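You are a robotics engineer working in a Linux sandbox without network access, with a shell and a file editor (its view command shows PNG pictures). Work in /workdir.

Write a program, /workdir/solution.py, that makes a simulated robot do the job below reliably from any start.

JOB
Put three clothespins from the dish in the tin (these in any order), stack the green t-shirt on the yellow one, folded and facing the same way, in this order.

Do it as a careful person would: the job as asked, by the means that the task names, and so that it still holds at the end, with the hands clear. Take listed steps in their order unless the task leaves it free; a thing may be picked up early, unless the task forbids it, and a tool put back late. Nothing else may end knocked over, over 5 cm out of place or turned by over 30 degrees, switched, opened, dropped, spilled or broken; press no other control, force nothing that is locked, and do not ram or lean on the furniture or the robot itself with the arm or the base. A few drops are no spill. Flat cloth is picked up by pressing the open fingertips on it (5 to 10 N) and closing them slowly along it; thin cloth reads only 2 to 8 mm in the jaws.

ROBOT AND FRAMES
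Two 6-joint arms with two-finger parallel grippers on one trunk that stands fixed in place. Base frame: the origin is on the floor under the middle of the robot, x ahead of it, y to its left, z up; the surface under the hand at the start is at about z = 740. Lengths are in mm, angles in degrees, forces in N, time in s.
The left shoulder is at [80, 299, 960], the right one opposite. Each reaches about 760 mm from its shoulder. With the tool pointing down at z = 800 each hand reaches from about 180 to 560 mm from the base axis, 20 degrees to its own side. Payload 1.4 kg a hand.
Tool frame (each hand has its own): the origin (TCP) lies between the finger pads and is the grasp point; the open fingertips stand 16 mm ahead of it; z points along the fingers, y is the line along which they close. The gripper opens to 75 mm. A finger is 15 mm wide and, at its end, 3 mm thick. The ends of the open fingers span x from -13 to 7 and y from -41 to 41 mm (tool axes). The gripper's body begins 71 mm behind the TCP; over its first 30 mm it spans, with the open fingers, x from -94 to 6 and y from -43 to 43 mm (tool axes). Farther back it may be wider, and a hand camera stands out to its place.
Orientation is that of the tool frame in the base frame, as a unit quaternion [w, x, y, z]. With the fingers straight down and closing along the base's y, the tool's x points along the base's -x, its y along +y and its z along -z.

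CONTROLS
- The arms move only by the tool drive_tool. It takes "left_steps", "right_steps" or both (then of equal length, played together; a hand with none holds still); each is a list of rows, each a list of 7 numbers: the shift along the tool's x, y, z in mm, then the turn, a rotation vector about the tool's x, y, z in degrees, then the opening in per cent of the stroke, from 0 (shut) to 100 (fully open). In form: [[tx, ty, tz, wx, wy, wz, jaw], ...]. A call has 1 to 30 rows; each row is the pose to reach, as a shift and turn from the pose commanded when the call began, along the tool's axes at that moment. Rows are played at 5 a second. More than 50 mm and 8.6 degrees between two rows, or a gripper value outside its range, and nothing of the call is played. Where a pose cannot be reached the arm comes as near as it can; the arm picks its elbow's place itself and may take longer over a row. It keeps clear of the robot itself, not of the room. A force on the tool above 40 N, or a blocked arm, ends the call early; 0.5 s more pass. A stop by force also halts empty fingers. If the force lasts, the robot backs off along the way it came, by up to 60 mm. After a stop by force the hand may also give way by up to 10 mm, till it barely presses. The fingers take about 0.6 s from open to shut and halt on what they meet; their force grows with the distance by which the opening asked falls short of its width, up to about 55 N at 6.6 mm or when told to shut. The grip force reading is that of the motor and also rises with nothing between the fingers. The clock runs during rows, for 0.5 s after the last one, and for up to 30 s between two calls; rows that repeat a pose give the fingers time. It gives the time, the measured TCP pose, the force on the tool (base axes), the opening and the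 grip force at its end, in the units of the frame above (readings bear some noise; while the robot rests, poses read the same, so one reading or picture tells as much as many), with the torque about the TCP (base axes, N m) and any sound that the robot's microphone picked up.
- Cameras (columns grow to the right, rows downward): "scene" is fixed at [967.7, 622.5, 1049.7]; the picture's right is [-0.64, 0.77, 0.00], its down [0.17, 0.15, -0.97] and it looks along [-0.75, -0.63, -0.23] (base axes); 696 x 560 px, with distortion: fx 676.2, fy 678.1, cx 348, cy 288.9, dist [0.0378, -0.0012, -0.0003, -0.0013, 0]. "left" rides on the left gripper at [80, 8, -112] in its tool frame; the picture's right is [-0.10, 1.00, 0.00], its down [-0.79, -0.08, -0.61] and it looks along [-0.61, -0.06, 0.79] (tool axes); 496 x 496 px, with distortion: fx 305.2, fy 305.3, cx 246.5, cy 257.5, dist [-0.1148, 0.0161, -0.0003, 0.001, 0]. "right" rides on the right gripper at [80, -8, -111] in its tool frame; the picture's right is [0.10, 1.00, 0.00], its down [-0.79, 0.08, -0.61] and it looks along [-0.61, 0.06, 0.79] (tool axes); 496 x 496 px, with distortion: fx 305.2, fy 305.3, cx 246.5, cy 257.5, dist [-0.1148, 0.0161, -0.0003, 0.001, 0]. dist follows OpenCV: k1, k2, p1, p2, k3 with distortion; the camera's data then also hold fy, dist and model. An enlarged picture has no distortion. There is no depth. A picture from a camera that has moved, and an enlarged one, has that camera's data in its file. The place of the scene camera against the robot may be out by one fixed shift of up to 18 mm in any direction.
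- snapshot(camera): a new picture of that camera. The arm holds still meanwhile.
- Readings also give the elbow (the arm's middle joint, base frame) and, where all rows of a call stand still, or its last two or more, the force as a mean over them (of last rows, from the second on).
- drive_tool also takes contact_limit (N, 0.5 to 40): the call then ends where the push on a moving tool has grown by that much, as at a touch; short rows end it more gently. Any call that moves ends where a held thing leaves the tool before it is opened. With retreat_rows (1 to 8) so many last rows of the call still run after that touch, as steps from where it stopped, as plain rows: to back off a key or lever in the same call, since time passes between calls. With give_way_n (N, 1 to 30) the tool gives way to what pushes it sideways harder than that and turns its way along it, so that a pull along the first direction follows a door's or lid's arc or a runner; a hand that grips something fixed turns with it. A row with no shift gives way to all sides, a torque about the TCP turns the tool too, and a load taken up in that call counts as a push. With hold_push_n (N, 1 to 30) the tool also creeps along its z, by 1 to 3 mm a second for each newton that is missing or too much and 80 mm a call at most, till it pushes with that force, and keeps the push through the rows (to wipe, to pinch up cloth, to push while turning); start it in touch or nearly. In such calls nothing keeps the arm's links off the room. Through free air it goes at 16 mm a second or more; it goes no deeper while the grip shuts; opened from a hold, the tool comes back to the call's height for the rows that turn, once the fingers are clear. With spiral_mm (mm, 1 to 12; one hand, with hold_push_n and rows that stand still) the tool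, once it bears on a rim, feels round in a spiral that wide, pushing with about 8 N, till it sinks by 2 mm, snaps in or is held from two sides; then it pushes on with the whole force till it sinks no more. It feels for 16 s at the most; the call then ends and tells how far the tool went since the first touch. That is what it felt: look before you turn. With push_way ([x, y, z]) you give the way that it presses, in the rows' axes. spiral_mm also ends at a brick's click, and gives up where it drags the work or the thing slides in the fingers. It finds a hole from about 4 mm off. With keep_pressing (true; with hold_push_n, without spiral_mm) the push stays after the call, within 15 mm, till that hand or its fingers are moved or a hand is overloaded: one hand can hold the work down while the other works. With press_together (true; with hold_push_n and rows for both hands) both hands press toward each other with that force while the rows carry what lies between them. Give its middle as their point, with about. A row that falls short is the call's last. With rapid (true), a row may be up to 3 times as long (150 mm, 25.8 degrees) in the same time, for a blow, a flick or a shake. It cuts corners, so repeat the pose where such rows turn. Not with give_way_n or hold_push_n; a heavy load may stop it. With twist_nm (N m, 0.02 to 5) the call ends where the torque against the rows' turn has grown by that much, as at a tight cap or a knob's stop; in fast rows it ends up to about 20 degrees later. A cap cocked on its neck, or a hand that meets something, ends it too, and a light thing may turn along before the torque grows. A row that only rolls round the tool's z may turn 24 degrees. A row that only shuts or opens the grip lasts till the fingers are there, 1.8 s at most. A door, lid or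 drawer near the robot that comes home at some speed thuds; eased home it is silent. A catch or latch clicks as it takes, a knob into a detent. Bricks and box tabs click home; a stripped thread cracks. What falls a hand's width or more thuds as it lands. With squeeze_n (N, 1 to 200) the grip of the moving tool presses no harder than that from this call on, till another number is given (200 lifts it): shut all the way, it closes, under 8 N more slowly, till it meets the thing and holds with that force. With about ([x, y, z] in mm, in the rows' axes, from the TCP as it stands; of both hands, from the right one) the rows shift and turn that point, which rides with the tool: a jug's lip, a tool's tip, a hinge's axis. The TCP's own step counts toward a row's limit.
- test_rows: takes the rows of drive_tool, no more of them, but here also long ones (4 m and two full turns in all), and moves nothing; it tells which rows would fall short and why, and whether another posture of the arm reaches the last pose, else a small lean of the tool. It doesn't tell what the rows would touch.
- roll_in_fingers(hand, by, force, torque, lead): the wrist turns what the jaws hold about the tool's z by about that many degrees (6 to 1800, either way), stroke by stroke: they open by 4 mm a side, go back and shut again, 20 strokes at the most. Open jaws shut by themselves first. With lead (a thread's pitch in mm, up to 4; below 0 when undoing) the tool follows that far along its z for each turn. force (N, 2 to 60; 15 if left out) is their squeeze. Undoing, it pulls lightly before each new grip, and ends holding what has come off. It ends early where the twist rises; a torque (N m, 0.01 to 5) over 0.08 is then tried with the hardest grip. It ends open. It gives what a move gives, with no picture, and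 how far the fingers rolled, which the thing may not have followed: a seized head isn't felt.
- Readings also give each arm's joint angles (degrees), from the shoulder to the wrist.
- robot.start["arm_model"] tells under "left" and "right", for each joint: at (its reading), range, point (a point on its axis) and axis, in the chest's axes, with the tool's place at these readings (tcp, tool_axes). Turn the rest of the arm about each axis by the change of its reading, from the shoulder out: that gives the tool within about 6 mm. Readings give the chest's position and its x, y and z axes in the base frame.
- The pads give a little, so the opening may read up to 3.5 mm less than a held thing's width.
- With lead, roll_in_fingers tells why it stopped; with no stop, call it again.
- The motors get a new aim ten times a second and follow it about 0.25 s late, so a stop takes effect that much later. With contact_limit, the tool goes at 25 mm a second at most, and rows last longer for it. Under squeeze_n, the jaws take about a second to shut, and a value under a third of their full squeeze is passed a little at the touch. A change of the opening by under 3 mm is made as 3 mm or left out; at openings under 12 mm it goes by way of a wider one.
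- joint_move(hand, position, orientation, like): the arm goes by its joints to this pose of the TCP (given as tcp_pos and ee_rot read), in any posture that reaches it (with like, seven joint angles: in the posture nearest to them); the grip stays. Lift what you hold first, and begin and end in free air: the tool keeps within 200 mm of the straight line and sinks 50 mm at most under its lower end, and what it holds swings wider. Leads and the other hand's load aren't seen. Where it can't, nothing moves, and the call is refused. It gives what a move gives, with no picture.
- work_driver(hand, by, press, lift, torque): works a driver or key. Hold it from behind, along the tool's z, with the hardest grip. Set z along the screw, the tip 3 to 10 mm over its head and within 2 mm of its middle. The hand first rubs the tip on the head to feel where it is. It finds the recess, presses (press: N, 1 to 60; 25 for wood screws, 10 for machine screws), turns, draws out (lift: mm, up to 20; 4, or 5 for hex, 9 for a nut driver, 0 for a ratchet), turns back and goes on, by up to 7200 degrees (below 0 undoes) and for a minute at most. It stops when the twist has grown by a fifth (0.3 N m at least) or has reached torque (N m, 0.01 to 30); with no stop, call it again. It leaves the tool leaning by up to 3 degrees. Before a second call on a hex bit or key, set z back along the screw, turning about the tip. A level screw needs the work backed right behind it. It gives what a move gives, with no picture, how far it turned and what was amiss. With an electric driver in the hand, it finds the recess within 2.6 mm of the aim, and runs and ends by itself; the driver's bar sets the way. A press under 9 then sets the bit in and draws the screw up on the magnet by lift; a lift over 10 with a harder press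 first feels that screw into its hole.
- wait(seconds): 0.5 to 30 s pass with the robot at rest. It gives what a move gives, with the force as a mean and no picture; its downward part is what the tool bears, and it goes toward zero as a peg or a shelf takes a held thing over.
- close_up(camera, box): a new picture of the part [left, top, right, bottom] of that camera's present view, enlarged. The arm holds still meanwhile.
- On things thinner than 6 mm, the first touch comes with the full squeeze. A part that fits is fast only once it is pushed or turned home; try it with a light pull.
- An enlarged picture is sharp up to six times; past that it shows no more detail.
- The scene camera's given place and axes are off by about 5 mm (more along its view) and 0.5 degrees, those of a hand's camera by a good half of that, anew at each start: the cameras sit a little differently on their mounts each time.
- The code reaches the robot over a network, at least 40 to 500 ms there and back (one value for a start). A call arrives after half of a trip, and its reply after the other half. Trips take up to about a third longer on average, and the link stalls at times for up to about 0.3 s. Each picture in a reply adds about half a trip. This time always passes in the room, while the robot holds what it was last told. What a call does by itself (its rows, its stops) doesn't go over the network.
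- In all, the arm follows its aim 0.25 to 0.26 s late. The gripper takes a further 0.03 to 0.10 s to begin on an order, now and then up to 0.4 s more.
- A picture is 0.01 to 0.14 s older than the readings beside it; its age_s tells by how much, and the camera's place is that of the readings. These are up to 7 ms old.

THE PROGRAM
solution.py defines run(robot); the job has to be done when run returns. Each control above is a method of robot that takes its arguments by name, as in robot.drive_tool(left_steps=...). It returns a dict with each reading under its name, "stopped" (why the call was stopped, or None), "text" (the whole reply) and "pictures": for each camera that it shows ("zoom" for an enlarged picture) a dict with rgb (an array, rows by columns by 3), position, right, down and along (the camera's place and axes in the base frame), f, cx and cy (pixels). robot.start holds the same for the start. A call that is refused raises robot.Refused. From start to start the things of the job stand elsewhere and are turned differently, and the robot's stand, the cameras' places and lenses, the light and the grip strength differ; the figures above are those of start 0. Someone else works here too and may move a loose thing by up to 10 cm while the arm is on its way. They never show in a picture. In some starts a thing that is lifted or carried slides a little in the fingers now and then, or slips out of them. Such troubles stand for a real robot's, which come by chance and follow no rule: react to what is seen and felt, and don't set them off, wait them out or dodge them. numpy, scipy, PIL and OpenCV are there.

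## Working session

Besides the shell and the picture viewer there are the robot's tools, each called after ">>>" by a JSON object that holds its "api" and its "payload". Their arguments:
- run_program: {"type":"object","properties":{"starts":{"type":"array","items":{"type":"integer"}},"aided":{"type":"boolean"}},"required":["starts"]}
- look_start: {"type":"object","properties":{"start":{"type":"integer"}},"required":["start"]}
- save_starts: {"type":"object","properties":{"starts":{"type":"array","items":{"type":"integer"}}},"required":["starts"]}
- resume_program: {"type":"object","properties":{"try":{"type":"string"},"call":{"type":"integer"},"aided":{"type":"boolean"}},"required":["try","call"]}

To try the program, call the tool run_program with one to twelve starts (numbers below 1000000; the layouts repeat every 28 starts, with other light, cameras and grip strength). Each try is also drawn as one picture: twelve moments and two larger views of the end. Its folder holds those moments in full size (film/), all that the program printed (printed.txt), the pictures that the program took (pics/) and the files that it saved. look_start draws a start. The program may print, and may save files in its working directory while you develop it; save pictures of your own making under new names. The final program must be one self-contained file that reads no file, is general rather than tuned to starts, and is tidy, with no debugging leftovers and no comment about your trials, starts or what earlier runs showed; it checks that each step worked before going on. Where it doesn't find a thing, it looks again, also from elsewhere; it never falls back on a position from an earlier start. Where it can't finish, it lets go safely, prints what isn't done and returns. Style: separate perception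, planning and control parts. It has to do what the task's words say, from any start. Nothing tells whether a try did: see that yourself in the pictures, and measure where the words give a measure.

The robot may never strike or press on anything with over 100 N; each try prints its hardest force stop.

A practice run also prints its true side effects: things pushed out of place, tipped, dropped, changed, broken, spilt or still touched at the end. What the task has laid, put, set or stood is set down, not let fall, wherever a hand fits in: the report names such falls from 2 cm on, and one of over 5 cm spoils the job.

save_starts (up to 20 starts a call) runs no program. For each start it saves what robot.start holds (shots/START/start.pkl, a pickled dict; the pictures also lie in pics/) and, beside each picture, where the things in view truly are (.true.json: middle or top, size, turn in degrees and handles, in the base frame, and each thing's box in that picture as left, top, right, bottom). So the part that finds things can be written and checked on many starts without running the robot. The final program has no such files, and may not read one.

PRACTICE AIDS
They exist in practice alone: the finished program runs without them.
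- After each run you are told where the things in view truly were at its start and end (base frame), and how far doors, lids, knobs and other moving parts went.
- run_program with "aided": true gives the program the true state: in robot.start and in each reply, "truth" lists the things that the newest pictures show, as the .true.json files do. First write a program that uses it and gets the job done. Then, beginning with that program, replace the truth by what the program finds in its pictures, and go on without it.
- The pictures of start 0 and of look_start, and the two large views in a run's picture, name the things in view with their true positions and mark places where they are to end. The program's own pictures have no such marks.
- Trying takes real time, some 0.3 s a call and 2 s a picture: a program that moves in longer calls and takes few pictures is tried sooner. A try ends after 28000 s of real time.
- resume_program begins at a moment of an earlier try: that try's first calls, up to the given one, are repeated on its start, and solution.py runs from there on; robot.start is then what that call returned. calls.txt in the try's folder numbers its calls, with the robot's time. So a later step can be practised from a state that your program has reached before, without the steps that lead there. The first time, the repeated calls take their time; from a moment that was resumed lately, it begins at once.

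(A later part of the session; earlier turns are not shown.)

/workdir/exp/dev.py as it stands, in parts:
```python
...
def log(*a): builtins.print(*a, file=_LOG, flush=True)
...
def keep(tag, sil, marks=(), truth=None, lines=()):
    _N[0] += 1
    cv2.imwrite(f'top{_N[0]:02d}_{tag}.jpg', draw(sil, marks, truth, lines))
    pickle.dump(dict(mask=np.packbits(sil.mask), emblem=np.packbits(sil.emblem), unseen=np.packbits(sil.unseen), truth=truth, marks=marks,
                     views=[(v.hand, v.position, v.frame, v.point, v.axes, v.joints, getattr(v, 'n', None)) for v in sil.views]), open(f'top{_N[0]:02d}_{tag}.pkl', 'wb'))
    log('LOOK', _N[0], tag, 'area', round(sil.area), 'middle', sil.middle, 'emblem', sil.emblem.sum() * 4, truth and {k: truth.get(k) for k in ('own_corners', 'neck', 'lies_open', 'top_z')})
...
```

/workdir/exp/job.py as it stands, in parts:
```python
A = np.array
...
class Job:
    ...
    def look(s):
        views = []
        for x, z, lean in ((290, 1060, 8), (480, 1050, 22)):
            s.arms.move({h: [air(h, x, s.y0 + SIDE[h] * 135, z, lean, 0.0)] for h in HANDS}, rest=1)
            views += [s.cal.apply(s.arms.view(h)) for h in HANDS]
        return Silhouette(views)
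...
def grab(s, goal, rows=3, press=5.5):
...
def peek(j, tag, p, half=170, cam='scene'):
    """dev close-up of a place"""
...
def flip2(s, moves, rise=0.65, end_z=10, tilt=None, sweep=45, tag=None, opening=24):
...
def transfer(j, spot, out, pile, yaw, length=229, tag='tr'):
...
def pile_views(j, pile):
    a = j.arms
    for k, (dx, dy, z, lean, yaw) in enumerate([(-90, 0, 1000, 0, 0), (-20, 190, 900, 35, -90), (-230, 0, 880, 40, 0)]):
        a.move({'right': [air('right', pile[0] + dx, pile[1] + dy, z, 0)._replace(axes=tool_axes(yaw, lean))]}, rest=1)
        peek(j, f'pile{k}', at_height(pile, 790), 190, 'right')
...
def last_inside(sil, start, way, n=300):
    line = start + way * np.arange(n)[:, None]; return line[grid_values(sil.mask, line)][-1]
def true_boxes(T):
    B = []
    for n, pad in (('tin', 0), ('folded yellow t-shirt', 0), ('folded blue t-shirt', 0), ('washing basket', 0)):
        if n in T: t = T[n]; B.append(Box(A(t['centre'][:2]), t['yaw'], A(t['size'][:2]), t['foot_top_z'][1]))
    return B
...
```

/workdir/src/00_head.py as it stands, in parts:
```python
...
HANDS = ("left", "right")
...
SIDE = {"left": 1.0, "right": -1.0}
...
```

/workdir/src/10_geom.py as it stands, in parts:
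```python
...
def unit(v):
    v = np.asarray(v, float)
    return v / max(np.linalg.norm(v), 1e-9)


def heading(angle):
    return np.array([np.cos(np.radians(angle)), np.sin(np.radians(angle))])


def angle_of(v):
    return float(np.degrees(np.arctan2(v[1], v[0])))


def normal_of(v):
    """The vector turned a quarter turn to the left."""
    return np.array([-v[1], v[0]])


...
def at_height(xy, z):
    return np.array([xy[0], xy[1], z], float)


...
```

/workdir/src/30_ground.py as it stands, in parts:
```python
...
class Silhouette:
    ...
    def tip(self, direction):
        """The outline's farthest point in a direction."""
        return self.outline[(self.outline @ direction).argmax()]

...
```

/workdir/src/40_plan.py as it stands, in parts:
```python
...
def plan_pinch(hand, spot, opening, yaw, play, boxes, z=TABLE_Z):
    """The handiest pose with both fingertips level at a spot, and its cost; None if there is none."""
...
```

```bash
cd /workdir; cat src/30_ground.py src/40_plan.py src/50_control.py
```

```text
# ----------------------------------------------------------------------------
# Perception: the shirt as seen from above
# ----------------------------------------------------------------------------

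CELL = 2.0
GRID_ORIGIN = np.array([120.0, -660.0])
GRID = np.moveaxis(np.mgrid[0:410, 0:660], 0, -1) * CELL + GRID_ORIGIN


def grid_points(cells):
    """Places on the table of cells given as (column, row)."""
    return np.asarray(cells)[..., ::-1] * CELL + GRID_ORIGIN


def grid_cells(points):
    return ((np.asarray(points) - GRID_ORIGIN) / CELL)[..., ::-1]


def grid_values(field, points):
    cells = np.round(grid_cells(points)).astype(int)
    return field[np.clip(cells[..., 1], 0, field.shape[0] - 1), np.clip(cells[..., 0], 0, field.shape[1] - 1)]


def from_above(view, image, z):
    """A picture or mask laid on the grid, as if all that it shows lay at one height."""
    points = np.dstack([GRID, np.full(GRID.shape[:2], z)])
    pixels = view.pixels(points).astype(np.float32)
    pixels[(points - view.position) @ view.frame[:, 2] < 30] = -9
    return cv2.remap(image.astype(np.float32), pixels[..., 0], pixels[..., 1], cv2.INTER_LINEAR)


def shirt_masks(view):
    """The green shirt with its print, and the print alone, in a picture."""
    green = view.mask("green")
    cloth = sum(blobs(grown(shrunk(green, 1), 1), 60), np.zeros(green.shape, int)) > 0
    beside, emblem = grown(cloth, 3), np.zeros(green.shape, bool)
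    for blob in blobs(view.mask("red"), 12):
        rim = grown(blob, 2) & ~blob & view.clear
        if beside[rim].mean() > 0.35:
            emblem |= blob
    return filled(shrunk(grown(cloth | emblem, 2), 2)), emblem


class Silhouette:
    """The part of the table that every view shows covered by the shirt."""

    def __init__(self, views, z=TABLE_Z + 5):
        self.views = views
        covered, bare, emblem = (np.zeros(GRID.shape[:2]) for _ in range(3))
        for view in views:
            cloth, red = shirt_masks(view)
            seen = from_above(view, view.clear, z) > 0.99
            hit = from_above(view, cloth, z) > 0.5
            covered += seen & hit
            bare += seen & ~hit
            emblem += from_above(view, red, z) > 0.5
        self.unseen = covered + bare == 0
        parts = blobs(grown(shrunk(covered > 4 * bare, 1), 1), 1500)
        if not parts:
            raise Failure("the green t-shirt is not to be seen")
        self.mask = filled(shrunk(grown(parts[0], 2), 2))
        self.emblem = self.mask & (emblem > 0.5 * covered)
        self.area = self.mask.sum() * CELL ** 2
        self.middle = GRID[self.mask].mean(0)
        self.outline = grid_points(outline_of(self.mask))
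        self.depth = cv2.distanceTransform(self.mask.astype(np.uint8), cv2.DIST_L2, 5) * CELL

    def tip(self, direction):
        """The outline's farthest point in a direction."""
        return self.outline[(self.outline @ direction).argmax()]

    def inside(self, tip, distance=22.0):
        """The place that lies deepest in the cloth at some distance from a tip."""
        ring = tip + distance * np.array([heading(a) for a in range(0, 360, 5)])
        return ring[grid_values(self.depth, ring).argmax()]


# ----------------------------------------------------------------------------
# Planning: poses of the hands
# ----------------------------------------------------------------------------

class Box(namedtuple("Box", "middle yaw size top")):
    """A thing that stands on the table; its first side lies along yaw."""

    def axes(self):
        return np.array([heading(self.yaw), heading(self.yaw + 90)])

    def corners(self):
        return self.middle + np.array([[1, 1], [-1, 1], [-1, -1], [1, -1]]) * self.size / 2 @ self.axes()

    def distance(self, points):
        beyond = np.abs((np.asarray(points)[..., :2] - self.middle) @ self.axes().T) - np.array(self.size) / 2
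        return np.linalg.norm(np.maximum(beyond, 0), axis=-1)


def hand_points(step):
    """Points all over the outside of a gripper and its camera."""
    body, *fingers = gripper_parts(step.opening)
    shares = np.linspace(0, 1, 9)[:, None, None]
    points = [(finger[:4] + shares * (finger[4:] - finger[:4])).reshape(-1, 3) for finger in fingers]
    points.append((body[:4] + shares * (body[4:] - body[:4])).reshape(-1, 3))
    points.append(np.array([[80 + x, y, -112 + z] for x in (-20, 20) for y in (-28, 28) for z in (-20, 20)]))
    return np.concatenate(points) @ step.axes.T + step.point


def is_clear(step, boxes, margin=7.0):
    points = hand_points(step)
    return not any(np.any((box.distance(points) < margin) & (points[:, 2] < box.top + margin)) for box in boxes)


def tips_at(spot, z, axes, opening):
    """The step that sets the fingertips at a spot and height."""
    return Step(at_height(spot, z) - TIP_AHEAD * axes[:, 2] - 7 * min(axes[2, 0], 0) * UP, axes, opening)


def plan_pinch(hand, spot, opening, yaw, play, boxes, z=TABLE_Z):
    """The handiest pose with both fingertips level at a spot, and its cost; None if there is none."""
    choices = [(abs(off) + abs(lean), yaw + off, lean) for off in range(-play, play + 1, 5) for lean in range(-12, 49, 2)]
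    for cost, toward, lean in sorted(choices):
        step = tips_at(spot, z, tool_axes(toward, lean), opening)
        if all(reachable(hand, step.point + rise * UP, step.axes, 2) for rise in (0, 30)) and is_clear(step, boxes):
            return step, cost
    return None


# ----------------------------------------------------------------------------
# Control
# ----------------------------------------------------------------------------

class Arms:
    """Moves the hands along routes of steps and keeps the newest readings."""

    ROW_SHIFT, ROW_TURN, MOST_ROWS, ROWS_A_SECOND = 49.0, 8.4, 30, 5

    def __init__(self, robot):
        self.robot, self.readings = robot, robot.start
        self.aim = {hand: Step(*self.pose(hand), self.opening(hand)) for hand in HANDS}

    def pose(self, hand):
        w, x, y, z = self.readings[hand + "_ee_rot"]
        return np.array(self.readings[hand + "_tcp_pos"], float), Rotation.from_quat([x, y, z, w]).as_matrix()

    def point(self, hand):
        return self.pose(hand)[0]

    def opening(self, hand):
        return float(self.readings[hand + "_grip_width"])

    def view(self, hand):
        picture = self.robot.snapshot(camera=hand)["pictures"][hand]
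        return View(hand, picture, *self.pose(hand), self.readings[hand + "_joint angles"], self.opening(hand))

    def step(self, hand, shift=(0, 0, 0), opening=None):
        """The hand's present aim, shifted or with another opening."""
        aim = self.aim[hand]
        return Step(aim.point + shift, aim.axes, aim.opening if opening is None else opening)

    def move(self, routes, speed=240.0, rest=0, **options):
        """Follows a route of steps with each hand, in time with one another."""
        rows = [{hand: self.aim[hand] for hand in routes}]
        for leg in zip(*routes.values()):
            goals = {hand: self._settled(hand, step) for hand, step in zip(routes, leg)}
            for row in self._between(rows[-1], goals, min(speed / self.ROWS_A_SECOND, self.ROW_SHIFT)):
                row = {hand: self._settled(hand, step) for hand, step in row.items()}
                rows += self._between(rows[-1], row, self.ROW_SHIFT)
        rows = rows[1:] + rows[-1:] * rest
        for first in range(0, len(rows), self.MOST_ROWS):
            self._play(rows[first:first + self.MOST_ROWS], options)

    @staticmethod
    def _settled(hand, step):
        return step._replace(axes=within_reach(hand, step.point, step.axes))

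    def _between(self, starts, goals, stride):
        turns = {hand: twist_between(starts[hand].axes, goals[hand].axes) for hand in goals}
        count = int(np.ceil(max(max(np.linalg.norm(goals[hand].point - starts[hand].point) / stride,
                                    np.linalg.norm(turns[hand]) / self.ROW_TURN, 1.0) for hand in goals) - 1e-6))
        return [{hand: Step(start.point + share * (goals[hand].point - start.point),
                            start.axes @ twist(share * turns[hand]),
                            start.opening + share * (goals[hand].opening - start.opening))
                 for hand, start in starts.items()} for share in np.arange(1, count + 1) / count]

    def _play(self, rows, options):
        steps = {}
        for hand in rows[0]:
            aim = self.aim[hand]
            steps[hand + "_steps"] = [
                [*((row[hand].point - aim.point) @ aim.axes).tolist(), *twist_between(aim.axes, row[hand].axes).tolist(),
                 float(np.clip(100 * row[hand].opening / STROKE, 0, 100))] for row in rows]
        self.readings = self.robot.drive_tool(**steps, **options)
        trouble = self.readings["stopped"] or next((key for key in self.readings if "out of reach" in key), None)
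        for hand, goal in rows[-1].items():
            if trouble:
                shut = self.aim[hand].opening == 0 and self.opening(hand) < 12
                goal = Step(*self.pose(hand), 0.0 if shut else self.opening(hand))
            self.aim[hand] = goal
        if trouble:
            raise Failure(f"a move was stopped: {trouble}")
```

```bash
cd /workdir; cat exp/dev.py exp/job.py exp/e7.py; cat tools/mk.sh tools/show.py
```

```text
# ---- development harness ----
import pickle, time, builtins, traceback
np.set_printoptions(precision=1, suppress=True, linewidth=200)
_LOG = open('log.txt', 'w')
def log(*a): builtins.print(*a, file=_LOG, flush=True)
class Recorder:
    def __init__(s, robot):
        s.robot, s.start, s.Refused, s.calls, s.last = robot, robot.start, robot.Refused, [], robot.start
        s.truth = {t['name']: t for t in robot.start.get('truth', [])}; s.t0 = time.time(); s.n = 0
    def __getattr__(s, name):
        def call(**kw):
            rep = getattr(s.robot, name)(**kw); s.n += 1
            for t in rep.get('truth', []): s.truth[t['name']] = t
            if 'left_tcp_pos' in rep:
                s.last = rep
                log(f"#{s.n} t={rep['time_s']} real={time.time()-s.t0:.0f} rows={max([len(v) for k, v in kw.items() if k.endswith('_steps')] + [0])}",
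                    *[f"{h[0].upper()} {np.array(rep[h+'_tcp_pos'])} w{rep[h+'_grip_width']} F{np.array(rep[h+'_wrist_force'])}" for h in HANDS if h + '_steps' in kw], rep['stopped'] or '')
            s.calls.append((name, kw, {k: v for k, v in rep.items() if k != 'pictures'},
                            {c: {k: v for k, v in p.items() if k != 'rgb'} for c, p in rep.get('pictures', {}).items()}))
            return rep
        return call
    def dump(s): pickle.dump(s.calls, open('log.pkl', 'wb'))
def ortho(views, z=745):
    acc, wt = 0, 0
    for v in views:
        w = from_above(v, cv2.distanceTransform(v.clear.astype(np.uint8), cv2.DIST_L2, 3).clip(0, 25) / 25, z)
        d = np.linalg.norm(GRID - v.position[:2], axis=-1)
        w = w * np.exp(-d / 25.) + 1e-30 * 0
        acc = acc + from_above(v, v.rgb, z) * w[..., None]; wt = wt + w
    return np.ascontiguousarray((acc / np.maximum(wt, 1e-30)[..., None])[..., ::-1].astype(np.uint8))
def draw(sil, marks=(), truth=None, lines=()):
    im = ortho(sil.views)
    cv2.polylines(im, [grid_cells(sil.outline).astype(np.int32)], True, (255, 255, 255), 1)
    for l in lines: cv2.polylines(im, [grid_cells(l).astype(np.int32)], True, (255, 0, 255), 1)
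    for m in marks: cv2.drawMarker(im, tuple(int(c) for c in grid_cells(np.array(m)[:2])), (0, 255, 255), cv2.MARKER_CROSS, 10, 2)
    if truth and 'own_corners' in truth:
        for p, c in zip(truth['own_corners'] + [truth['neck']], [(255, 0, 0), (255, 200, 0), (0, 0, 255), (255, 0, 255), (0, 0, 0)]):
            cv2.circle(im, tuple(int(c) for c in grid_cells(np.array(p[:2]))), 4, c, 2)
    return im[::-1, ::-1][40:380, 90:570]
_N = [0]
def keep(tag, sil, marks=(), truth=None, lines=()):
    _N[0] += 1
    cv2.imwrite(f'top{_N[0]:02d}_{tag}.jpg', draw(sil, marks, truth, lines))
    pickle.dump(dict(mask=np.packbits(sil.mask), emblem=np.packbits(sil.emblem), unseen=np.packbits(sil.unseen), truth=truth, marks=marks,
                     views=[(v.hand, v.position, v.frame, v.point, v.axes, v.joints, getattr(v, 'n', None)) for v in sil.views]), open(f'top{_N[0]:02d}_{tag}.pkl', 'wb'))
    log('LOOK', _N[0], tag, 'area', round(sil.area), 'middle', sil.middle, 'emblem', sil.emblem.sum() * 4, truth and {k: truth.get(k) for k in ('own_corners', 'neck', 'lies_open', 'top_z')})
_view = Arms.view
def _numbered(self, hand):
    v = _view(self, hand); v.n = self.robot.n; return v
Arms.view = _numbered
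def run(robot):
    rec = Recorder(robot)
    try: go(rec)
    except Exception: log(traceback.format_exc()); builtins.print(traceback.format_exc()[-300:])
    finally: rec.dump()
A = np.array
def air(hand, x, y, z, lean=0.0, yaw=None, opening=STROKE):
    p = A([x, y, z], float)
    return Step(p, tool_axes(bearing(hand, p), lean, yaw), opening)
def pinch_step(hand, spot, opening, z=TABLE_Z):
    for lean in range(0, 52, 3):
        axes = tool_axes(bearing(hand, spot), lean)
        point = at_height(spot, z) - axes @ [0, 0, TIP_AHEAD] + UP * 7 * np.sin(np.radians(lean))
        if reachable(hand, point, axes, 2) and reachable(hand, point + 30 * UP, axes, 2): return Step(point, axes, opening), lean
    return None, 99
class Job:
    def __init__(s, robot):
        s.r = robot; s.arms = Arms(robot); a = s.arms
        views = [a.view(h) for h in HANDS]
        for l, r in (((300, 170, 1060, 12, 0), (300, -170, 1060, 12, 0)), ((360, 330, 980, 0, -25), (340, -330, 1000, 0, 0)),
                     ((400, 200, 930, 0, 35), (380, -200, 950, 5, -45)), ((300, 280, 1000, 20, 5), (300, -60, 1040, 15, 30))):
            a.move({'left': [air('left', *l)], 'right': [air('right', *r)]}, rest=1); views += [a.view(h) for h in HANDS]
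        s.cal = Calibration(views); log('cal', s.cal.error, s.cal.table, s.cal.residual)
        T = robot.truth; s.lane = (T['folded yellow t-shirt']['centre'][1] + 105, T['tin']['centre'][1] - 72); s.y0 = np.mean(s.lane); log('lane', s.lane)
    def level(s, hand, step):
        q = joint_angles(hand, step.point, step.axes)
        shift = twist(step.axes @ turn('z', SIDE[hand] * q[-1]) @ s.cal.error[hand][:3])
        return step._replace(axes=shift.T @ step.axes)
    def look(s):
        views = []
        for x, z, lean in ((290, 1060, 8), (480, 1050, 22)):
            s.arms.move({h: [air(h, x, s.y0 + SIDE[h] * 135, z, lean, 0.0)] for h in HANDS}, rest=1)
            views += [s.cal.apply(s.arms.view(h)) for h in HANDS]
        return Silhouette(views)
    def park(s, h): return air(h, 300, s.y0 + SIDE[h] * 400, 1000, 0)
    def pinch(s, spots, opening=50.0):
        a = s.arms
        goal = {h: s.level(h, pinch_step(h, p, opening)[0]) for h, p in spots.items()}
        idle = {h: [s.park(h)] * 2 for h in HANDS if h not in spots}
        if idle: a.move({h: v[:1] for h, v in idle.items()})
        a.move({h: [g._replace(point=g.point + UP * 150), g._replace(point=g.point + UP * 45)] for h, g in goal.items()})
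        a.move({h: [g._replace(point=g.point - UP * 5)] for h, g in goal.items()}, speed=90)
        log('pinch gap', {h: (a.point(h) - a.aim[h].point) for h in goal})
        dz = {h: np.clip(a.point(h)[2] - a.aim[h].point[2] - 5.5, -4, 20) for h in goal}
        a.move({h: [a.step(h, UP * (dz[h] + 0.3 * (k % 2)), opening * (1 - k / 5)) for k in range(1, 6)] +
                   [a.step(h, UP * (dz[h] + 0.3), 0.0), a.step(h, UP * (dz[h] + 2), 0.0), a.step(h, UP * 40, 0.0)] for h in goal})
        got = {h: a.opening(h) > 1.2 for h in goal}; log('GOT', got, {h: a.opening(h) for h in goal})
        return got
    def release(s):
        a = s.arms; hands = [h for h in HANDS if a.aim[h].opening == 0]
        a.move({h: [a.step(h, UP * .3, 20), a.step(h, UP * 0, 45), a.step(h, UP * 5, 55), a.step(h, UP * 25 - 40 * a.aim[h].axes[:, 2], 55), a.step(h, UP * 170 - 40 * a.aim[h].axes[:, 2], STROKE)] for h in hands})
    def hand_for(s, p): return min(HANDS, key=lambda h: np.linalg.norm(p - arm_base(h)))
    def trail(s, h):
        a = s.arms; g = SIDE[h]
        start, end = A([600, s.y0 + g * 110]), A([330, s.y0 - g * 150])
        p = a.aim[h].point; mid = (p[:2] + A([470, s.y0])) / 2
        def at(xy, z, lean): return air(h, *xy, z, lean, None, 0.0)
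        def on(f): return start + f * (end - start)
        a.move({h: [at(mid, 1020, 35), at(A([540, s.y0 + g * 60]), 1280, 80), at(start, 1300, 90), at(on(.25), 1200, 70), at(on(.5), 1080, 45), at(on(.75), 880, 20), at(on(.9), 810, 10), at(on(1), 775, 5)]})
        s.release()
        return unit(start - end)
    def spread(s, gap0):
        a = s.arms
        def wide(d, x, z, lean): return {h: air(h, x, s.y0 + SIDE[h] * d / 2, z, lean, None, 0.0) for h in HANDS}
        def go(*W, **kw): a.move({h: [w[h] for w in W] for h in HANDS}, **kw)
        d = max(gap0 - 20, 200)
        go(wide(d - 20, 450, 1000, 30), wide(d, 480, 1230, 70))
        while d < 640:
            d += 40; go(wide(d, 480, 1230, 70))
            gap = a.point('left')[1] - a.point('right')[1]; log('gap', d, gap)
            if d - gap > 8: break
        d = gap - 0.25 * (d - gap); e = min(d, s.lane[1] - s.lane[0] - 50)
        go(wide(d, 690, 1200, 80), wide(d, 670, 1130, 70), wide(d, 480, 930, 40), wide((d + e) / 2, 380, 840, 15), wide(e, 320, 778, 5))
        s.release()
    def two(s, p, q):
        p, q = sorted((p, q), key=lambda v: -v[1])
        got = s.pinch({'left': p, 'right': q})
        if all(got.values()): s.spread(np.linalg.norm(p - q))
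        else: s.release()
        return all(got.values())
def pinch_at(hand, spot, opening, yaws, z=TABLE_Z):
    """best level-tipped pose among camera directions"""
    best = None
    for cost, yaw in yaws:
        for lean in range(0, 52, 2):
            axes = tool_axes(yaw, lean)
            point = at_height(spot, z) - axes @ [0, 0, TIP_AHEAD] + UP * 7 * np.sin(np.radians(lean))
            if reachable(hand, point, axes, 2) and reachable(hand, point + 30 * UP, axes, 2):
                if best is None or cost + lean < best[0]: best = (cost + lean, Step(point, axes, opening), yaw, lean)
                break
    log('pinch_at', hand, spot, best and best[2:]); return best[1]
def near(yaw, tol, w=1.0): return [(abs(o) * w, yaw + o) for o in range(-tol, tol + 1, 5)]
def grab(s, goal, rows=3, press=5.5):
    a = s.arms; goal = {h: s.level(h, g) for h, g in goal.items()}
    idle = {h: [s.park(h)] for h in HANDS if h not in goal}
    if idle: a.move(idle)
    a.move({h: [g._replace(point=g.point + UP * 130), g._replace(point=g.point + UP * 45)] for h, g in goal.items()})
    a.move({h: [g._replace(point=g.point - UP * press)] for h, g in goal.items()}, speed=90)
    log('pinch gap', {h: (a.point(h) - a.aim[h].point) for h in goal})
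    dz = {h: np.clip(a.point(h)[2] - a.aim[h].point[2] - press, -4, 20) for h in goal}
    def row(h, k): return a.step(h, UP * dz[h] + a.aim[h].axes[:, 0] * [1, 1, 0] * 1.3 * (-1) ** k, max(0, goal[h].opening * (1 - k / rows)))
    try: a.move({h: [row(h, k) for k in range(1, rows + 3)] + [a.step(h, UP * (dz[h] + 12), 0.0)] for h in goal})
    except Failure as e:
        log('closing', e); a.move({h: [a.step(h, UP * -3, 0.0), a.step(h, 0 * UP, 0.0), a.step(h, UP * -3, 0.0), a.step(h, UP * 8, 0.0)] for h in goal})
    log('GOT', {h: a.opening(h) for h in goal})
    return all(a.opening(h) > 1.2 for h in goal)
def let_go(s, away=None, opening=30):
    a = s.arms; hands = [h for h in HANDS if a.aim[h].opening == 0]
    away = {h: at_height(away[h], 0) if away else np.zeros(3) for h in hands}
    a.move({h: [a.step(h, UP * 3, opening), a.step(h, UP * 6 + away[h] * .3, opening), a.step(h, UP * 12 + away[h] * .7, opening), a.step(h, UP * 40 + away[h], opening), a.step(h, UP * 170 + away[h], opening)] for h in hands})
def flip(s, moves, rise=0.65, end_z=10, over=0.0, tilt=None, turn_by=None):
    """moves: hand -> shift of the pinched spot"""
    a = s.arms; routes = {}
    for h, d in moves.items():
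        r = np.linalg.norm(d) / 2; g = a.aim[h]; z0 = g.point[2]; R = []
        for t in np.linspace(0, np.pi, 8)[1:]:
            f = (1 - np.cos(t)) / 2; f = .5 * f + .5 * t / np.pi
            axes = g.axes if tilt is None else twist(A(tilt[h]) * f) @ g.axes
            R.append(Step(g.point + at_height(d * f, 0) + UP * (rise * r * np.sin(t) + end_z * f), axes, 0.0))
        routes[h] = R
    a.move(routes, speed=170)
    let_go(s, {h: unit(d) * 15 for h, d in moves.items()})
def taut(s, d, x, z, lean, y0):
    a = s.arms
    while d < 640:
        a.move({h: [air(h, x, y0 + SIDE[h] * d / 2, z, lean, None, 0.0)] for h in HANDS})
        gap = a.point('left')[1] - a.point('right')[1]; log('gap', d, gap)
        if d - gap > 7: break
        d += 22
    return gap - 0.25 * (d - gap)
def frame(T):
    H = A(T['own_corners'])[:2, :2]; hem = H.mean(0); u = normal_of(unit(H[0] - H[1]))
    if u @ (A(T['neck'][:2]) - hem) > 0: u = -u
    return hem, u, normal_of(u)
_Z = [0]
def peek(j, tag, p, half=170, cam='scene'):
    """dev close-up of a place"""
    if cam == 'scene':
        c = dict(position=[967.7, 622.5, 1049.7]) if 0 else j.scene
    else: c = j.r.snapshot(camera=cam)['pictures'][cam]
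    l = (A(p, float) - c['position']) @ np.column_stack([c['right'], c['down'], c['along']]); H, W = c['rgb'].shape[:2]
    q = l[:2] / l[2]; q = q * (1 + c['dist'][0] * q @ q)
    u, v = q * c['f'] + [c['cx'], c['cy']]; r = half / l[2] * c['f']
    u, v = np.clip(u, r, W - r), np.clip(v, r * .75, H - r * .75)
    im = j.r.close_up(camera=cam, box=[int(u - r), int(v - .75 * r), int(u + r), int(v + .75 * r)])['pictures']['zoom']['rgb']
    _Z[0] += 1; cv2.imwrite(f'z{_Z[0]:02d}_{tag}.jpg', im[..., ::-1])
def flip2(s, moves, rise=0.65, end_z=10, tilt=None, sweep=45, tag=None, opening=24):
    a = s.arms; routes = {}
    for h, d in moves.items():
        r = np.linalg.norm(d) / 2; g = a.aim[h]; R = []; tip = g.point + g.axes[:, 2] * TIP_AHEAD
        for t in np.linspace(0, np.pi, 8)[1:]:
            f = (1 - np.cos(t)) / 2; f = .5 * f + .5 * t / np.pi
            axes = g.axes if tilt is None else twist(A(tilt[h]) * f) @ g.axes
            R.append(Step(tip + at_height(d * f, 0) + UP * (rise * r * np.sin(t) + end_z * f) - axes[:, 2] * TIP_AHEAD, axes, 0.0))
        routes[h] = R
    a.move(routes, speed=170)
    mid = np.mean([a.aim[h].point for h in moves], 0)
    if tag: peek(s, tag + '_held', mid)
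    w = {h: at_height(unit(d), 0) for h, d in moves.items()}
    a.move({h: [a.step(h, w[h] * 3, opening), a.step(h, w[h] * 8, opening), a.step(h, w[h] * sweep / 2, opening), a.step(h, w[h] * sweep, opening), a.step(h, w[h] * (sweep + 5) + UP * 30, opening), a.step(h, w[h] * sweep * .5 + UP * 170, opening)] for h in moves})
    if tag: peek(s, tag + '_free', mid)
def transfer(j, spot, out, pile, yaw, length=229, tag='tr'):
    a = j.arms; h = 'right'
    grab(j, {h: pinch_at(h, spot, 60, near(angle_of(out) + 90, 30, 1.5))})
    peek(j, tag + '_got', a.aim[h].point)
    g = a.aim[h]; top = TABLE_Z + 42; f = heading(yaw); p0 = g.point[:2]
    turnby = yaw - angle_of(out); ax = tool_axes(yaw + 90, 0)
    def at(xy, z): return Step(at_height(xy, z), ax, 0.0)
    a.move({h: [Step(at_height(p0 - out * 40, 850), g.axes, 0.), Step(at_height(p0 - out * 120, 950), g.axes, 0.), at(p0 - out * 170, 1015), at(p0 - out * 170, 1060)]}, speed=150)
    peek(j, tag + '_hang', a.aim[h].point - UP * 130, 220)
    near_end = pile - f * (length / 2 - 12)
    a.move({h: [at(near_end + f * 225, 1060), at(near_end + f * 225, top + length + 15), at(near_end + f * 190, top + length - 30), at(near_end + f * 95, top + 125), at(near_end + f * 25, top + 58), at(near_end, top + 30)]}, speed=120)
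    w = at_height(-f, 0)
    a.move({h: [a.step(h, w * 3, 30), a.step(h, w * 8, 40), a.step(h, w * 30, 40), a.step(h, w * 55 + UP * 5, 40), a.step(h, w * 60 + UP * 170, 60)]})
def pile_views(j, pile):
    a = j.arms
    for k, (dx, dy, z, lean, yaw) in enumerate([(-90, 0, 1000, 0, 0), (-20, 190, 900, 35, -90), (-230, 0, 880, 40, 0)]):
        a.move({'right': [air('right', pile[0] + dx, pile[1] + dy, z, 0)._replace(axes=tool_axes(yaw, lean))]}, rest=1)
        peek(j, f'pile{k}', at_height(pile, 790), 190, 'right')
def best_pinch(spot, opening, yaws, hands=HANDS):
    opts = []
    for h in hands:
        try:
            st = pinch_at(h, spot, opening, yaws); opts.append((np.degrees(np.arccos(-st.axes[2, 2])), h, st))
        except TypeError: pass
    return opts
def last_inside(sil, start, way, n=300):
    line = start + way * np.arange(n)[:, None]; return line[grid_values(sil.mask, line)][-1]
def true_boxes(T):
    B = []
    for n, pad in (('tin', 0), ('folded yellow t-shirt', 0), ('folded blue t-shirt', 0), ('washing basket', 0)):
        if n in T: t = T[n]; B.append(Box(A(t['centre'][:2]), t['yaw'], A(t['size'][:2]), t['foot_top_z'][1]))
    return B
def edge_pinch(j, h, edge, inward, opening, yaw, play, first=10):
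    for d in range(first, 70, 3):
        r = plan_pinch(h, edge + inward * d, opening, yaw, play, true_boxes(j.r.truth))
        if r: log('pinch_at', h, edge, d, r[1]); return r[0], edge + inward * d
def go(robot):
    j = Job(robot); a = j.arms; tr = lambda: robot.truth.get('green t-shirt'); j.scene = robot.snapshot(camera='scene')['pictures']['scene']
    sil = j.look()
    if tr()['lies_open'] < .8:
        H = sorted(A(tr()['own_corners'])[:2, :2], key=lambda p: -p[1]); P = [sil.inside(p, 16) for p in H]; keep('hem', sil, P, tr())
        grab(j, {h: pinch_at(h, p, 40, near(bearing(h, p), 10)) for h, p in zip(HANDS, P)})
        u = heading(5); v = normal_of(u); o = A([232., -120.])
        def go(*W, **kw): a.move({h: [air(h, *(o + u * s + v * SIDE[h] * d / 2), z, lean, None, 0.0) for d, s, z, lean in W] for h in HANDS}, **kw)
        go((230, 250, 950, 30), (230, 100, 1180, 45))
        d = taut(j, 255, 330, 1180, 45, -112)
        go((d, 20, 1180, 45), (d, 30, 1120, 40), (d, 210, 940, 35), (d, 345, 800, 35), (d, 400, 760, 35), speed=200)
        let_go(j, {h: A([12., 0]) for h in HANDS})
        sil = j.look()
    keep('flat', sil, [], tr()); log('FLAT')
    hem, u, v = frame(tr()); hem = hem + v * ((sil.middle - hem) @ v); hem = last_inside(sil, hem - u * 60, u); F = 92
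    for h in HANDS:
        g = SIDE[h]; st, p = edge_pinch(j, h, last_inside(sil, hem - u * 22, v * g), -v * g, 28, angle_of(u), 25, 6); side = (p - hem) @ v
        grab(j, {h: st})
        flip2(j, {h: -v * 2 * (side - g * F) + v * g * 16 - u * 10}, rise=.9, end_z=6, sweep=22, opening=18)
    sil = j.look(); keep('corners', sil, [], tr())
    for h in HANDS:
        g = SIDE[h]; st, p = edge_pinch(j, h, last_inside(sil, hem - u * 305, v * g), -v * g, 36, angle_of(u) + g * 10, 15); side = (p - hem) @ v
        grab(j, {h: st})
        flip2(j, {h: -v * 2 * (side - g * F) + v * g * 16}, end_z=4 + 4 * (h == 'right'))
    sil = j.look(); keep('sides', sil, [], tr()); peek(j, 'strip', at_height(sil.middle, 750), 260)
    out = {h: unit(u + v * SIDE[h]) for h in HANDS}
    P = {h: sil.tip(out[h]) - out[h] * 18 for h in HANDS}
    grab(j, {h: pinch_at(h, p, 50, near(angle_of(u) - SIDE[h] * 45, 25, 1)) for h, p in P.items()}); peek(j, 'got', at_height(hem, 760))
    flip2(j, {h: -u * 335 for h in HANDS}, end_z=14, tag='hem')
    sil = j.look(); keep('packet', sil, [], tr())
    edge = last_inside(sil, sil.middle, u)
    Y = robot.truth['folded yellow t-shirt']; pile = A(Y['centre'][:2])
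    transfer(j, edge - u * 18, u, pile, Y['yaw'] + 90)
    pile_views(j, pile); log(tr())
#!/bin/bash
cd /workdir; cat src/[0-9]*.py "$@" > solution.py; python3 -c "import ast;ast.parse(open('solution.py').read())"
import sys,glob,cv2; sys.path.insert(0,'/workdir/tools'); from mont import mont
R=sys.argv[1] if len(sys.argv)>1 else sorted(glob.glob('runs/*'))[-1]
T=sorted(glob.glob(R+'/top*.jpg')); Z=sorted(glob.glob(R+'/z*.jpg'))
ims=[cv2.resize(cv2.imread(f)[50:330,130:410],(470,470)) for f in T]
for f in Z:
    im=cv2.imread(f); k=470/max(im.shape[:2]); ims.append(cv2.resize(im,None,fx=k,fy=k,interpolation=cv2.INTER_AREA))
mont(ims,'v/a.jpg',4,1.0,[f.split('/')[-1][:-4] for f in T+Z])
```

>>> {"api": "resume_program", "payload": {"try": "009_start20", "call": 103, "aided": true}}

```text
start 20: the program ran to its end; ended at 268 s after 60 calls; force stops 1, the hardest at 43 N; side effects: wash basket is still touched; wash tee is still touched; picture: runs/010_start20/film.png
truly, at the start (base frame, mm): clothespin middle [514.0, 228.0, 752.0], turned -79.0 degrees; wash tin top [366.0, 199.0, 744.0], turned -73.0 degrees; clothespin middle [616.0, 249.0, 752.0], turned -79.0 degrees; clothespin middle [565.0, 239.0, 752.0], turned -79.0 degrees; green t-shirt middle [490.0, -83.0, 775.0], its own corners (two of the hem, then the upper outer ends) [[483.0, -127.0, 741.0], [463.0, -77.0, 742.0], [481.0, 32.0, 741.0], [548.0, -123.0, 741.0]], the middle of its top edge [491.0, -54.0, 796.0], 18% lying open; tin middle [366.0, 199.0, 762.0], turned -73.0 degrees; dish middle [565.0, 239.0, 744.0], turned -79.0 degrees
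truly, at the end (base frame, mm): clothespin middle [514.0, 228.0, 752.0], turned -79.0 degrees; clothespin middle [616.0, 249.0, 752.0], turned -79.0 degrees; clothespin middle [565.0, 239.0, 752.0], turned -79.0 degrees; green t-shirt middle [442.0, -113.0, 747.0], its own corners (two of the hem, then the upper outer ends) [[629.0, -73.0, 756.0], [642.0, -152.0, 752.0], [372.0, -130.0, 786.0], [340.0, -159.0, 749.0]], the middle of its top edge [265.0, -143.0, 723.0], 53% lying open; washing basket middle [714.0, -457.0, 790.0], turned -86.0 degrees; dish middle [565.0, 239.0, 744.0], turned -79.0 degrees; folded yellow t-shirt middle [432.0, -438.0, 771.0], turned -88.0 degrees; folded blue t-shirt middle [431.0, -434.0, 750.0], turned -90.0 degrees; tin middle [368.0, 205.0, 762.0], turned -73.0 degrees
^^^^^
  File "solution.py", line 605, in _play
    raise Failure(f"a move was stopped: {trouble}")
<run_path>.Failure: a move was stopped: stopped in row 3 (right hand): the force on the tool passed its limit at 43 N (the readings are from after the stop); the commanded pose is now the measured one
```

```bash
cd /workdir; python3 tools/show.py; grep -E "GOT|pinch_at|closing|Fail|LOOK|name" runs/010_start20/log.txt; tail -25 runs/010_start20/log.txt | cut -c1-220
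```

```text
LOOK 1 flat area 134324 middle [ 446.8 -108.7] emblem 0 {'own_corners': [[642.0, 48.0, 750.0], [665.0, -230.0, 742.0], [374.0, -274.0, 742.0], [302.0, 102.0, 751.0]], 'neck': [262.0, -148.0, 722.0], 'lies_open': 0.91, 'top_z': 777.0}
pinch_at left [622.9  48.3] 6 36
GOT {'left': 2.7}
pinch_at right [ 646.7 -238.7] 6 33
GOT {'right': 2.4}
LOOK 2 corners area 116892 middle [ 432.  -114.5] emblem 0 {'own_corners': [[634.0, -48.0, 762.0], [644.0, -154.0, 751.0], [377.0, -274.0, 742.0], [317.0, 103.0, 750.0]], 'neck': [261.0, -147.0, 724.0], 'lies_open': 0.79, 'top_z': 778.0}
pinch_at left [334.3 104.7] 10 10
GOT {'left': 2.7}
pinch_at right [ 368.7 -310.9] 10 0
GOT {'right': 3.9}
LOOK 3 sides area 76652 middle [ 458.6 -110.1] emblem 0 {'own_corners': [[628.0, -71.0, 757.0], [642.0, -150.0, 752.0], [372.0, -130.0, 786.0], [340.0, -159.0, 749.0]], 'neck': [265.0, -143.0, 723.0], 'lies_open': 0.53, 'top_z': 786.0}
pinch_at left [632.4 -27.7] (-40.270473089114404, 42)
pinch_at right [ 656.3 -170.4] (49.729526910885596, 36)
    grab(j, {h: pinch_at(h, p, 50, near(angle_of(u) - SIDE[h] * 45, 25, 1)) for h, p in P.items()}); peek(j, 'got', at_height(hem, 760))
    raise Failure(f"a move was stopped: {trouble}")
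<run_path>.Failure: a move was stopped: stopped in row 3 (right hand): the force on the tool passed its limit at 43 N (the readings are from after the stop); the commanded pose is now the measured one
#51 t=258.6 real=200 rows=8 R [ 352.6 -111.5  941.7] w23.7 F[-4.  -1.9 -2.1] 
#52 t=260.7 real=201 rows=7 L [ 291.7   34.2 1060.6] w75.0 F[ 0.4 -2.   1.8] R [ 291.1 -237.3 1060.5] w74.7 F[-2.  -0.2 -2.5] 
#55 t=263.0 real=206 rows=5 L [ 481.3   35.8 1051.5] w75.0 F[-2.1  1.  -1.6] R [ 480.7 -236.1 1050. ] w74.7 F[ 2.4 -0.1  1. ] 
LOOK 3 sides area 76652 middle [ 458.6 -110.1] emblem 0 {'own_corners': [[628.0, -71.0, 757.0], [642.0, -150.0, 752.0], [372.0, -130.0, 786.0], [340.0, -159.0, 749.0]], 'neck': [265.0, -143.0, 723.0], 'lies_open': 0.53, 
pinch_at left [632.4 -27.7] (-40.270473089114404, 42)
pinch_at right [ 656.3 -170.4] (49.729526910885596, 36)
#59 t=266.9 real=212 rows=9 L [626.6 -20.2 804.4] w49.8 F[-2.9  1.   1.4] R [ 652.1 -180.3  805.9] w49.5 F[4.6 1.6 5.9] 
#60 t=268.4 real=216 rows=3 L [628.4 -21.9 762.5] w49.8 F[ 3.8 -2.1  0.4] R [ 656.6 -196.1  792. ] w49.5 F[-3.   1.8 11.6] stopped in row 3 (right hand): the force on the tool passed its limit at 43 N (the readings are f
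Traceback (most recent call last):
  File "solution.py", line 662, in run
    try: go(rec)
         ~~^^^^^
  File "solution.py", line 884, in go
    grab(j, {h: pinch_at(h, p, 50, near(angle_of(u) - SIDE[h] * 45, 25, 1)) for h, p in P.items()}); peek(j, 'got', at_height(hem, 760))
    ~~~~^^^^^^^^^^^^^^^^^^^^^^^^^^^^^^^^^^^^^^^^^^^^^^^^^^^^^^^^^^^^^^^^^^^^^^^^^^^^^^^^^^^^^^^^^^^
  File "solution.py", line 757, in grab
    a.move({h: [g._replace(point=g.point - UP * press)] for h, g in goal.items()}, speed=90)
    ~~~~~~^^^^^^^^^^^^^^^^^^^^^^^^^^^^^^^^^^^^^^^^^^^^^^^^^^^^^^^^^^^^^^^^^^^^^^^^^^^^^^^^^^
  File "solution.py", line 575, in move
    self._play(rows[first:first + self.MOST_ROWS], options)
    ~~~~~~~~~~^^^^^^^^^^^^^^^^^^^^^^^^^^^^^^^^^^^^^^^^^^^^^
  File "solution.py", line 605, in _play
    raise Failure(f"a move was stopped: {trouble}")
<run_path>.Failure: a move was stopped: stopped in row 3 (right hand): the force on the tool passed its limit at 43 N (the readings are from after the stop); the commanded pose is now the measured one
```

View /workdir/v/a.jpg

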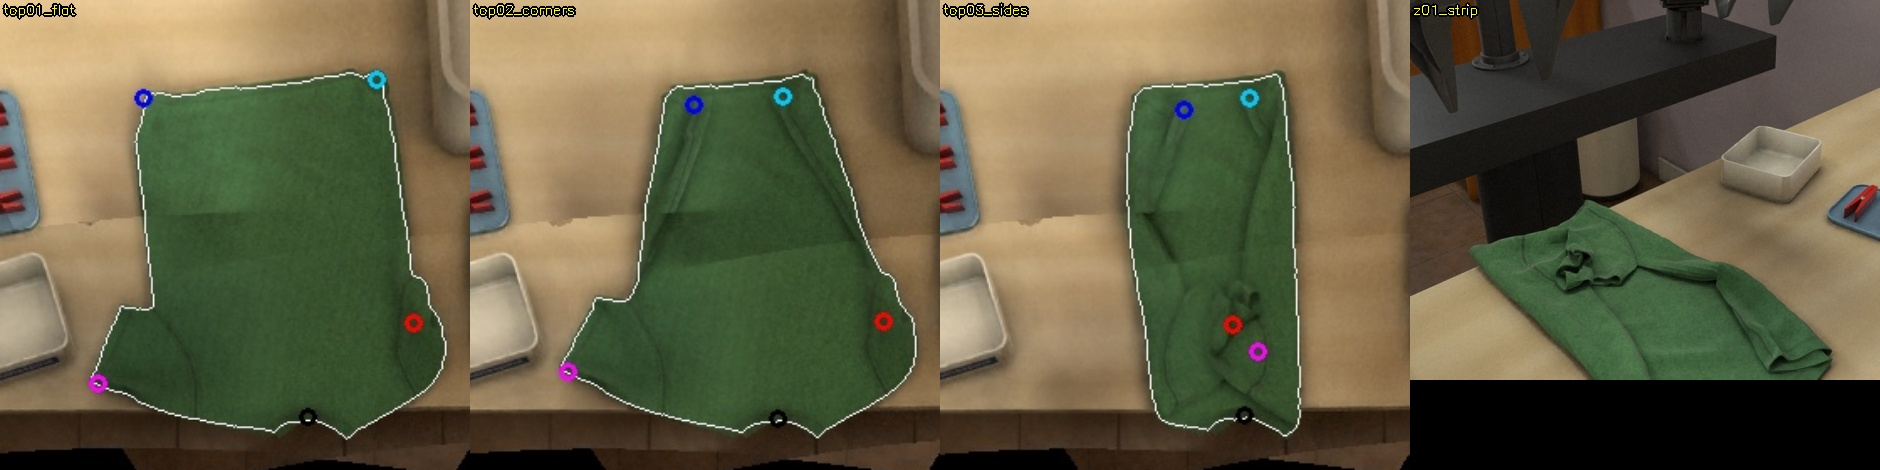

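```bash
cd /workdir; tail -8 runs/010_start20/calls.txt | cut -c1-200; head -3 runs/010_start20/calls.txt | cut -c1-200
cat > exp/e8.py <<'EOF'
def go(robot):
    j = Job(robot); a = j.arms; tr = lambda: robot.truth.get('green t-shirt'); j.scene = robot.snapshot(camera='scene')['pictures']['scene']
    sil = j.look(); keep('sides', sil, [], tr())
    u = heading(5); v = normal_of(u); B = true_boxes(robot.truth)
    out = {h: unit(u + v * SIDE[h]) for h in HANDS}
    P = {h: sil.tip(out[h]) - out[h] * 18 for h in HANDS}
    G = {h: plan_pinch(h, p, 50, angle_of(u) - SIDE[h] * 45, 45, B) for h, p in P.items()}; log('pinch_at', {h: g[1] for h, g in G.items()})
    grab(j, {h: g[0] for h, g in G.items()}); peek(j, 'got', at_height(sil.tip(u), 760))
    flip2(j, {h: -u * 335 for h in HANDS}, end_z=14, tag='hem')
    sil = j.look(); keep('packet', sil, [], tr())
    edge = last_inside(sil, sil.middle, u)
    Y = robot.truth['folded yellow t-shirt']; pile = A(Y['centre'][:2])
    transfer(j, edge - u * 18, u, pile, Y['yaw'] + 90)
    pile_views(j, pile); log(tr())
EOF
tools/mk.sh exp/dev.py exp/job.py exp/e8.py
```

```text
156 260.8 s snapshot
157 261.0 s snapshot
158 263.0 s drive_tool
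159 263.1 s snapshot
160 263.3 s snapshot
161 264.4 s close_up
162 266.9 s drive_tool
163 268.4 s drive_tool
1 0.1 s snapshot
2 0.3 s snapshot
3 1.9 s drive_tool
```

>>> {"api": "resume_program", "payload": {"try": "010_start20", "call": 160, "aided": true}}

```text
start 20: the program ran to its end; ended at 293 s after 28 calls; force stops 0; side effects: wash tee is still touched; picture: runs/011_start20/film.png
truly, at the start (base frame, mm): clothespin middle [514.0, 228.0, 752.0], turned -79.0 degrees; wash tin top [366.0, 199.0, 744.0], turned -73.0 degrees; clothespin middle [616.0, 249.0, 752.0], turned -79.0 degrees; clothespin middle [565.0, 239.0, 752.0], turned -79.0 degrees; green t-shirt middle [490.0, -83.0, 775.0], its own corners (two of the hem, then the upper outer ends) [[483.0, -127.0, 741.0], [463.0, -77.0, 742.0], [481.0, 32.0, 741.0], [548.0, -123.0, 741.0]], the middle of its top edge [491.0, -54.0, 796.0], 18% lying open; tin middle [366.0, 199.0, 762.0], turned -73.0 degrees; dish middle [565.0, 239.0, 744.0], turned -79.0 degrees
truly, at the end (base frame, mm): clothespin middle [514.0, 228.0, 752.0], turned -79.0 degrees; clothespin middle [616.0, 249.0, 752.0], turned -79.0 degrees; clothespin middle [565.0, 239.0, 752.0], turned -79.0 degrees; green t-shirt middle [353.0, -122.0, 754.0], its own corners (two of the hem, then the upper outer ends) [[282.0, -95.0, 780.0], [289.0, -185.0, 767.0], [346.0, -135.0, 764.0], [348.0, -160.0, 748.0]], the middle of its top edge [264.0, -143.0, 730.0], 25% lying open; folded blue t-shirt middle [431.0, -434.0, 750.0], turned -90.0 degrees; folded yellow t-shirt middle [432.0, -438.0, 771.0], turned -88.0 degrees; tin middle [368.0, 205.0, 762.0], turned -73.0 degrees; dish middle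 [565.0, 239.0, 744.0], turned -79.0 degrees
play(rows[first:first + self.MOST_ROWS], options)
    ~~~~~~~~~~^^^^^^^^^^^^^^^^^^^^^^^^^^^^^^^^^^^^^^^^^^^^^
  File "solution.py", line 605, in _play
    raise Failure(f"a move was stopped: {trouble}")
<run_path>.Failure: a move was stopped: left hand out of reach, approached as far as the arm can
```

```bash
cd /workdir; python3 tools/show.py; tail -32 runs/011_start20/log.txt | cut -c1-220
```

```text
#9 t=270.5 real=10 rows=9 L [399.8 199.5 928.4] w75.0 F[-2.   1.  -0.7] R [ 379.7 -199.7  950.6] w74.7 F[ 2.1 -0.4  0.8] 
#12 t=273.5 real=15 rows=10 L [302.  279.8 997.2] w75.0 F[ 1.6 -0.7  0.6] R [ 301.   -59.1 1041.4] w74.7 F[-1.7 -1.8 -1.6] 
cal {'left': array([-0.7,  0.1, -3.9, -3.1,  0.8, -2.1]), 'right': array([ 0.2,  1.6, -1. , -0.7, -2.6,  1.7])} [ 271.6 1113.4    0.1] 0.24030554436856352
lane (-333.0, 133.0)
#16 t=278.4 real=22 rows=7 L [ 290.1   35.  1059.4] w75.0 F[-2.8  2.7 -3.9] R [ 290.  -235.4 1060.7] w74.7 F[-0.5 -1.  -1. ] 
#19 t=280.8 real=25 rows=5 L [ 480.8   33.9 1048.5] w75.0 F[ 7.1 -4.   3.8] R [ 480.6 -234.6 1051.2] w74.7 F[-2.8 -0.3 -1.6] 
LOOK 1 sides area 76052 middle [ 458.3 -110.4] emblem 0 {'own_corners': [[628.0, -71.0, 757.0], [642.0, -150.0, 752.0], [372.0, -130.0, 786.0], [340.0, -159.0, 749.0]], 'neck': [265.0, -143.0, 723.0], 'lies_open': 0.53, 
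pinch_at {'left': 42, 'right': 44}
#22 t=284.5 real=31 rows=8 L [623.4 -23.  802. ] w49.8 F[-9.1  4.7  1.5] R [ 650.9 -175.4  803.9] w49.5 F[ 0.7 -0.6  2.6] 
#23 t=285.8 real=35 rows=3 L [629.3 -26.8 759.9] w49.8 F[-6.7  4.2  5.7] R [ 654.5 -173.4  762.2] w49.5 F[ 2.7 -0.1  6.5] 
pinch gap {'left': array([ 5.1, -5.9,  8.8]), 'right': array([ 5.1,  2.8, 10.5])}
#24 t=287.6 real=45 rows=6 L [625.3 -25.9 765.3] w4.2 F[-1.2 -0.3 -1.5] R [ 649.3 -173.3  769. ] w4.5 F[-8.5 -0.9  0.3] 
GOT {'left': 4.2, 'right': 4.5}
#26 t=291.3 real=68 rows=14 L [291.9 -55.8 783.5] w4.2 F[ 1.  -0.1  3. ] R [ 316.5 -202.   785.2] w4.5 F[-0.7 -0.1  3.2] 
#28 t=292.7 real=83 rows=8 L [281.1 -53.3 779.9] w24.3 F[ 0.5  0.5 -1.5] R [ 293.5 -207.   783.4] w23.7 F[ 2.4 -0.7 -1.5] 
Traceback (most recent call last):
  File "solution.py", line 662, in run
    try: go(rec)
         ~~^^^^^
  File "solution.py", line 865, in go
    flip2(j, {h: -u * 335 for h in HANDS}, end_z=14, tag='hem')
    ~~~~~^^^^^^^^^^^^^^^^^^^^^^^^^^^^^^^^^^^^^^^^^^^^^^^^^^^^^^
  File "solution.py", line 819, in flip2
    a.move({h: [a.step(h, w[h] * 3, opening), a.step(h, w[h] * 8, opening), a.step(h, w[h] * sweep / 2, opening), a.step(h, w[h] * sweep, opening), a.step(h, w[h] * (sweep + 5) + UP * 30, opening), a.step(h, w[h] * sweep
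    ~~~~~~^^^^^^^^^^^^^^^^^^^^^^^^^^^^^^^^^^^^^^^^^^^^^^^^^^^^^^^^^^^^^^^^^^^^^^^^^^^^^^^^^^^^^^^^^^^^^^^^^^^^^^^^^^^^^^^^^^^^^^^^^^^^^^^^^^^^^^^^^^^^^^^^^^^^^^^^^^^^^^^^^^^^^^^^^^^^^^^^^^^^^^^^^^^^^^^^^^^^^^^^^^^^^^^^^^
  File "solution.py", line 575, in move
    self._play(rows[first:first + self.MOST_ROWS], options)
    ~~~~~~~~~~^^^^^^^^^^^^^^^^^^^^^^^^^^^^^^^^^^^^^^^^^^^^^
  File "solution.py", line 605, in _play
    raise Failure(f"a move was stopped: {trouble}")
<run_path>.Failure: a move was stopped: left hand out of reach, approached as far as the arm can
```

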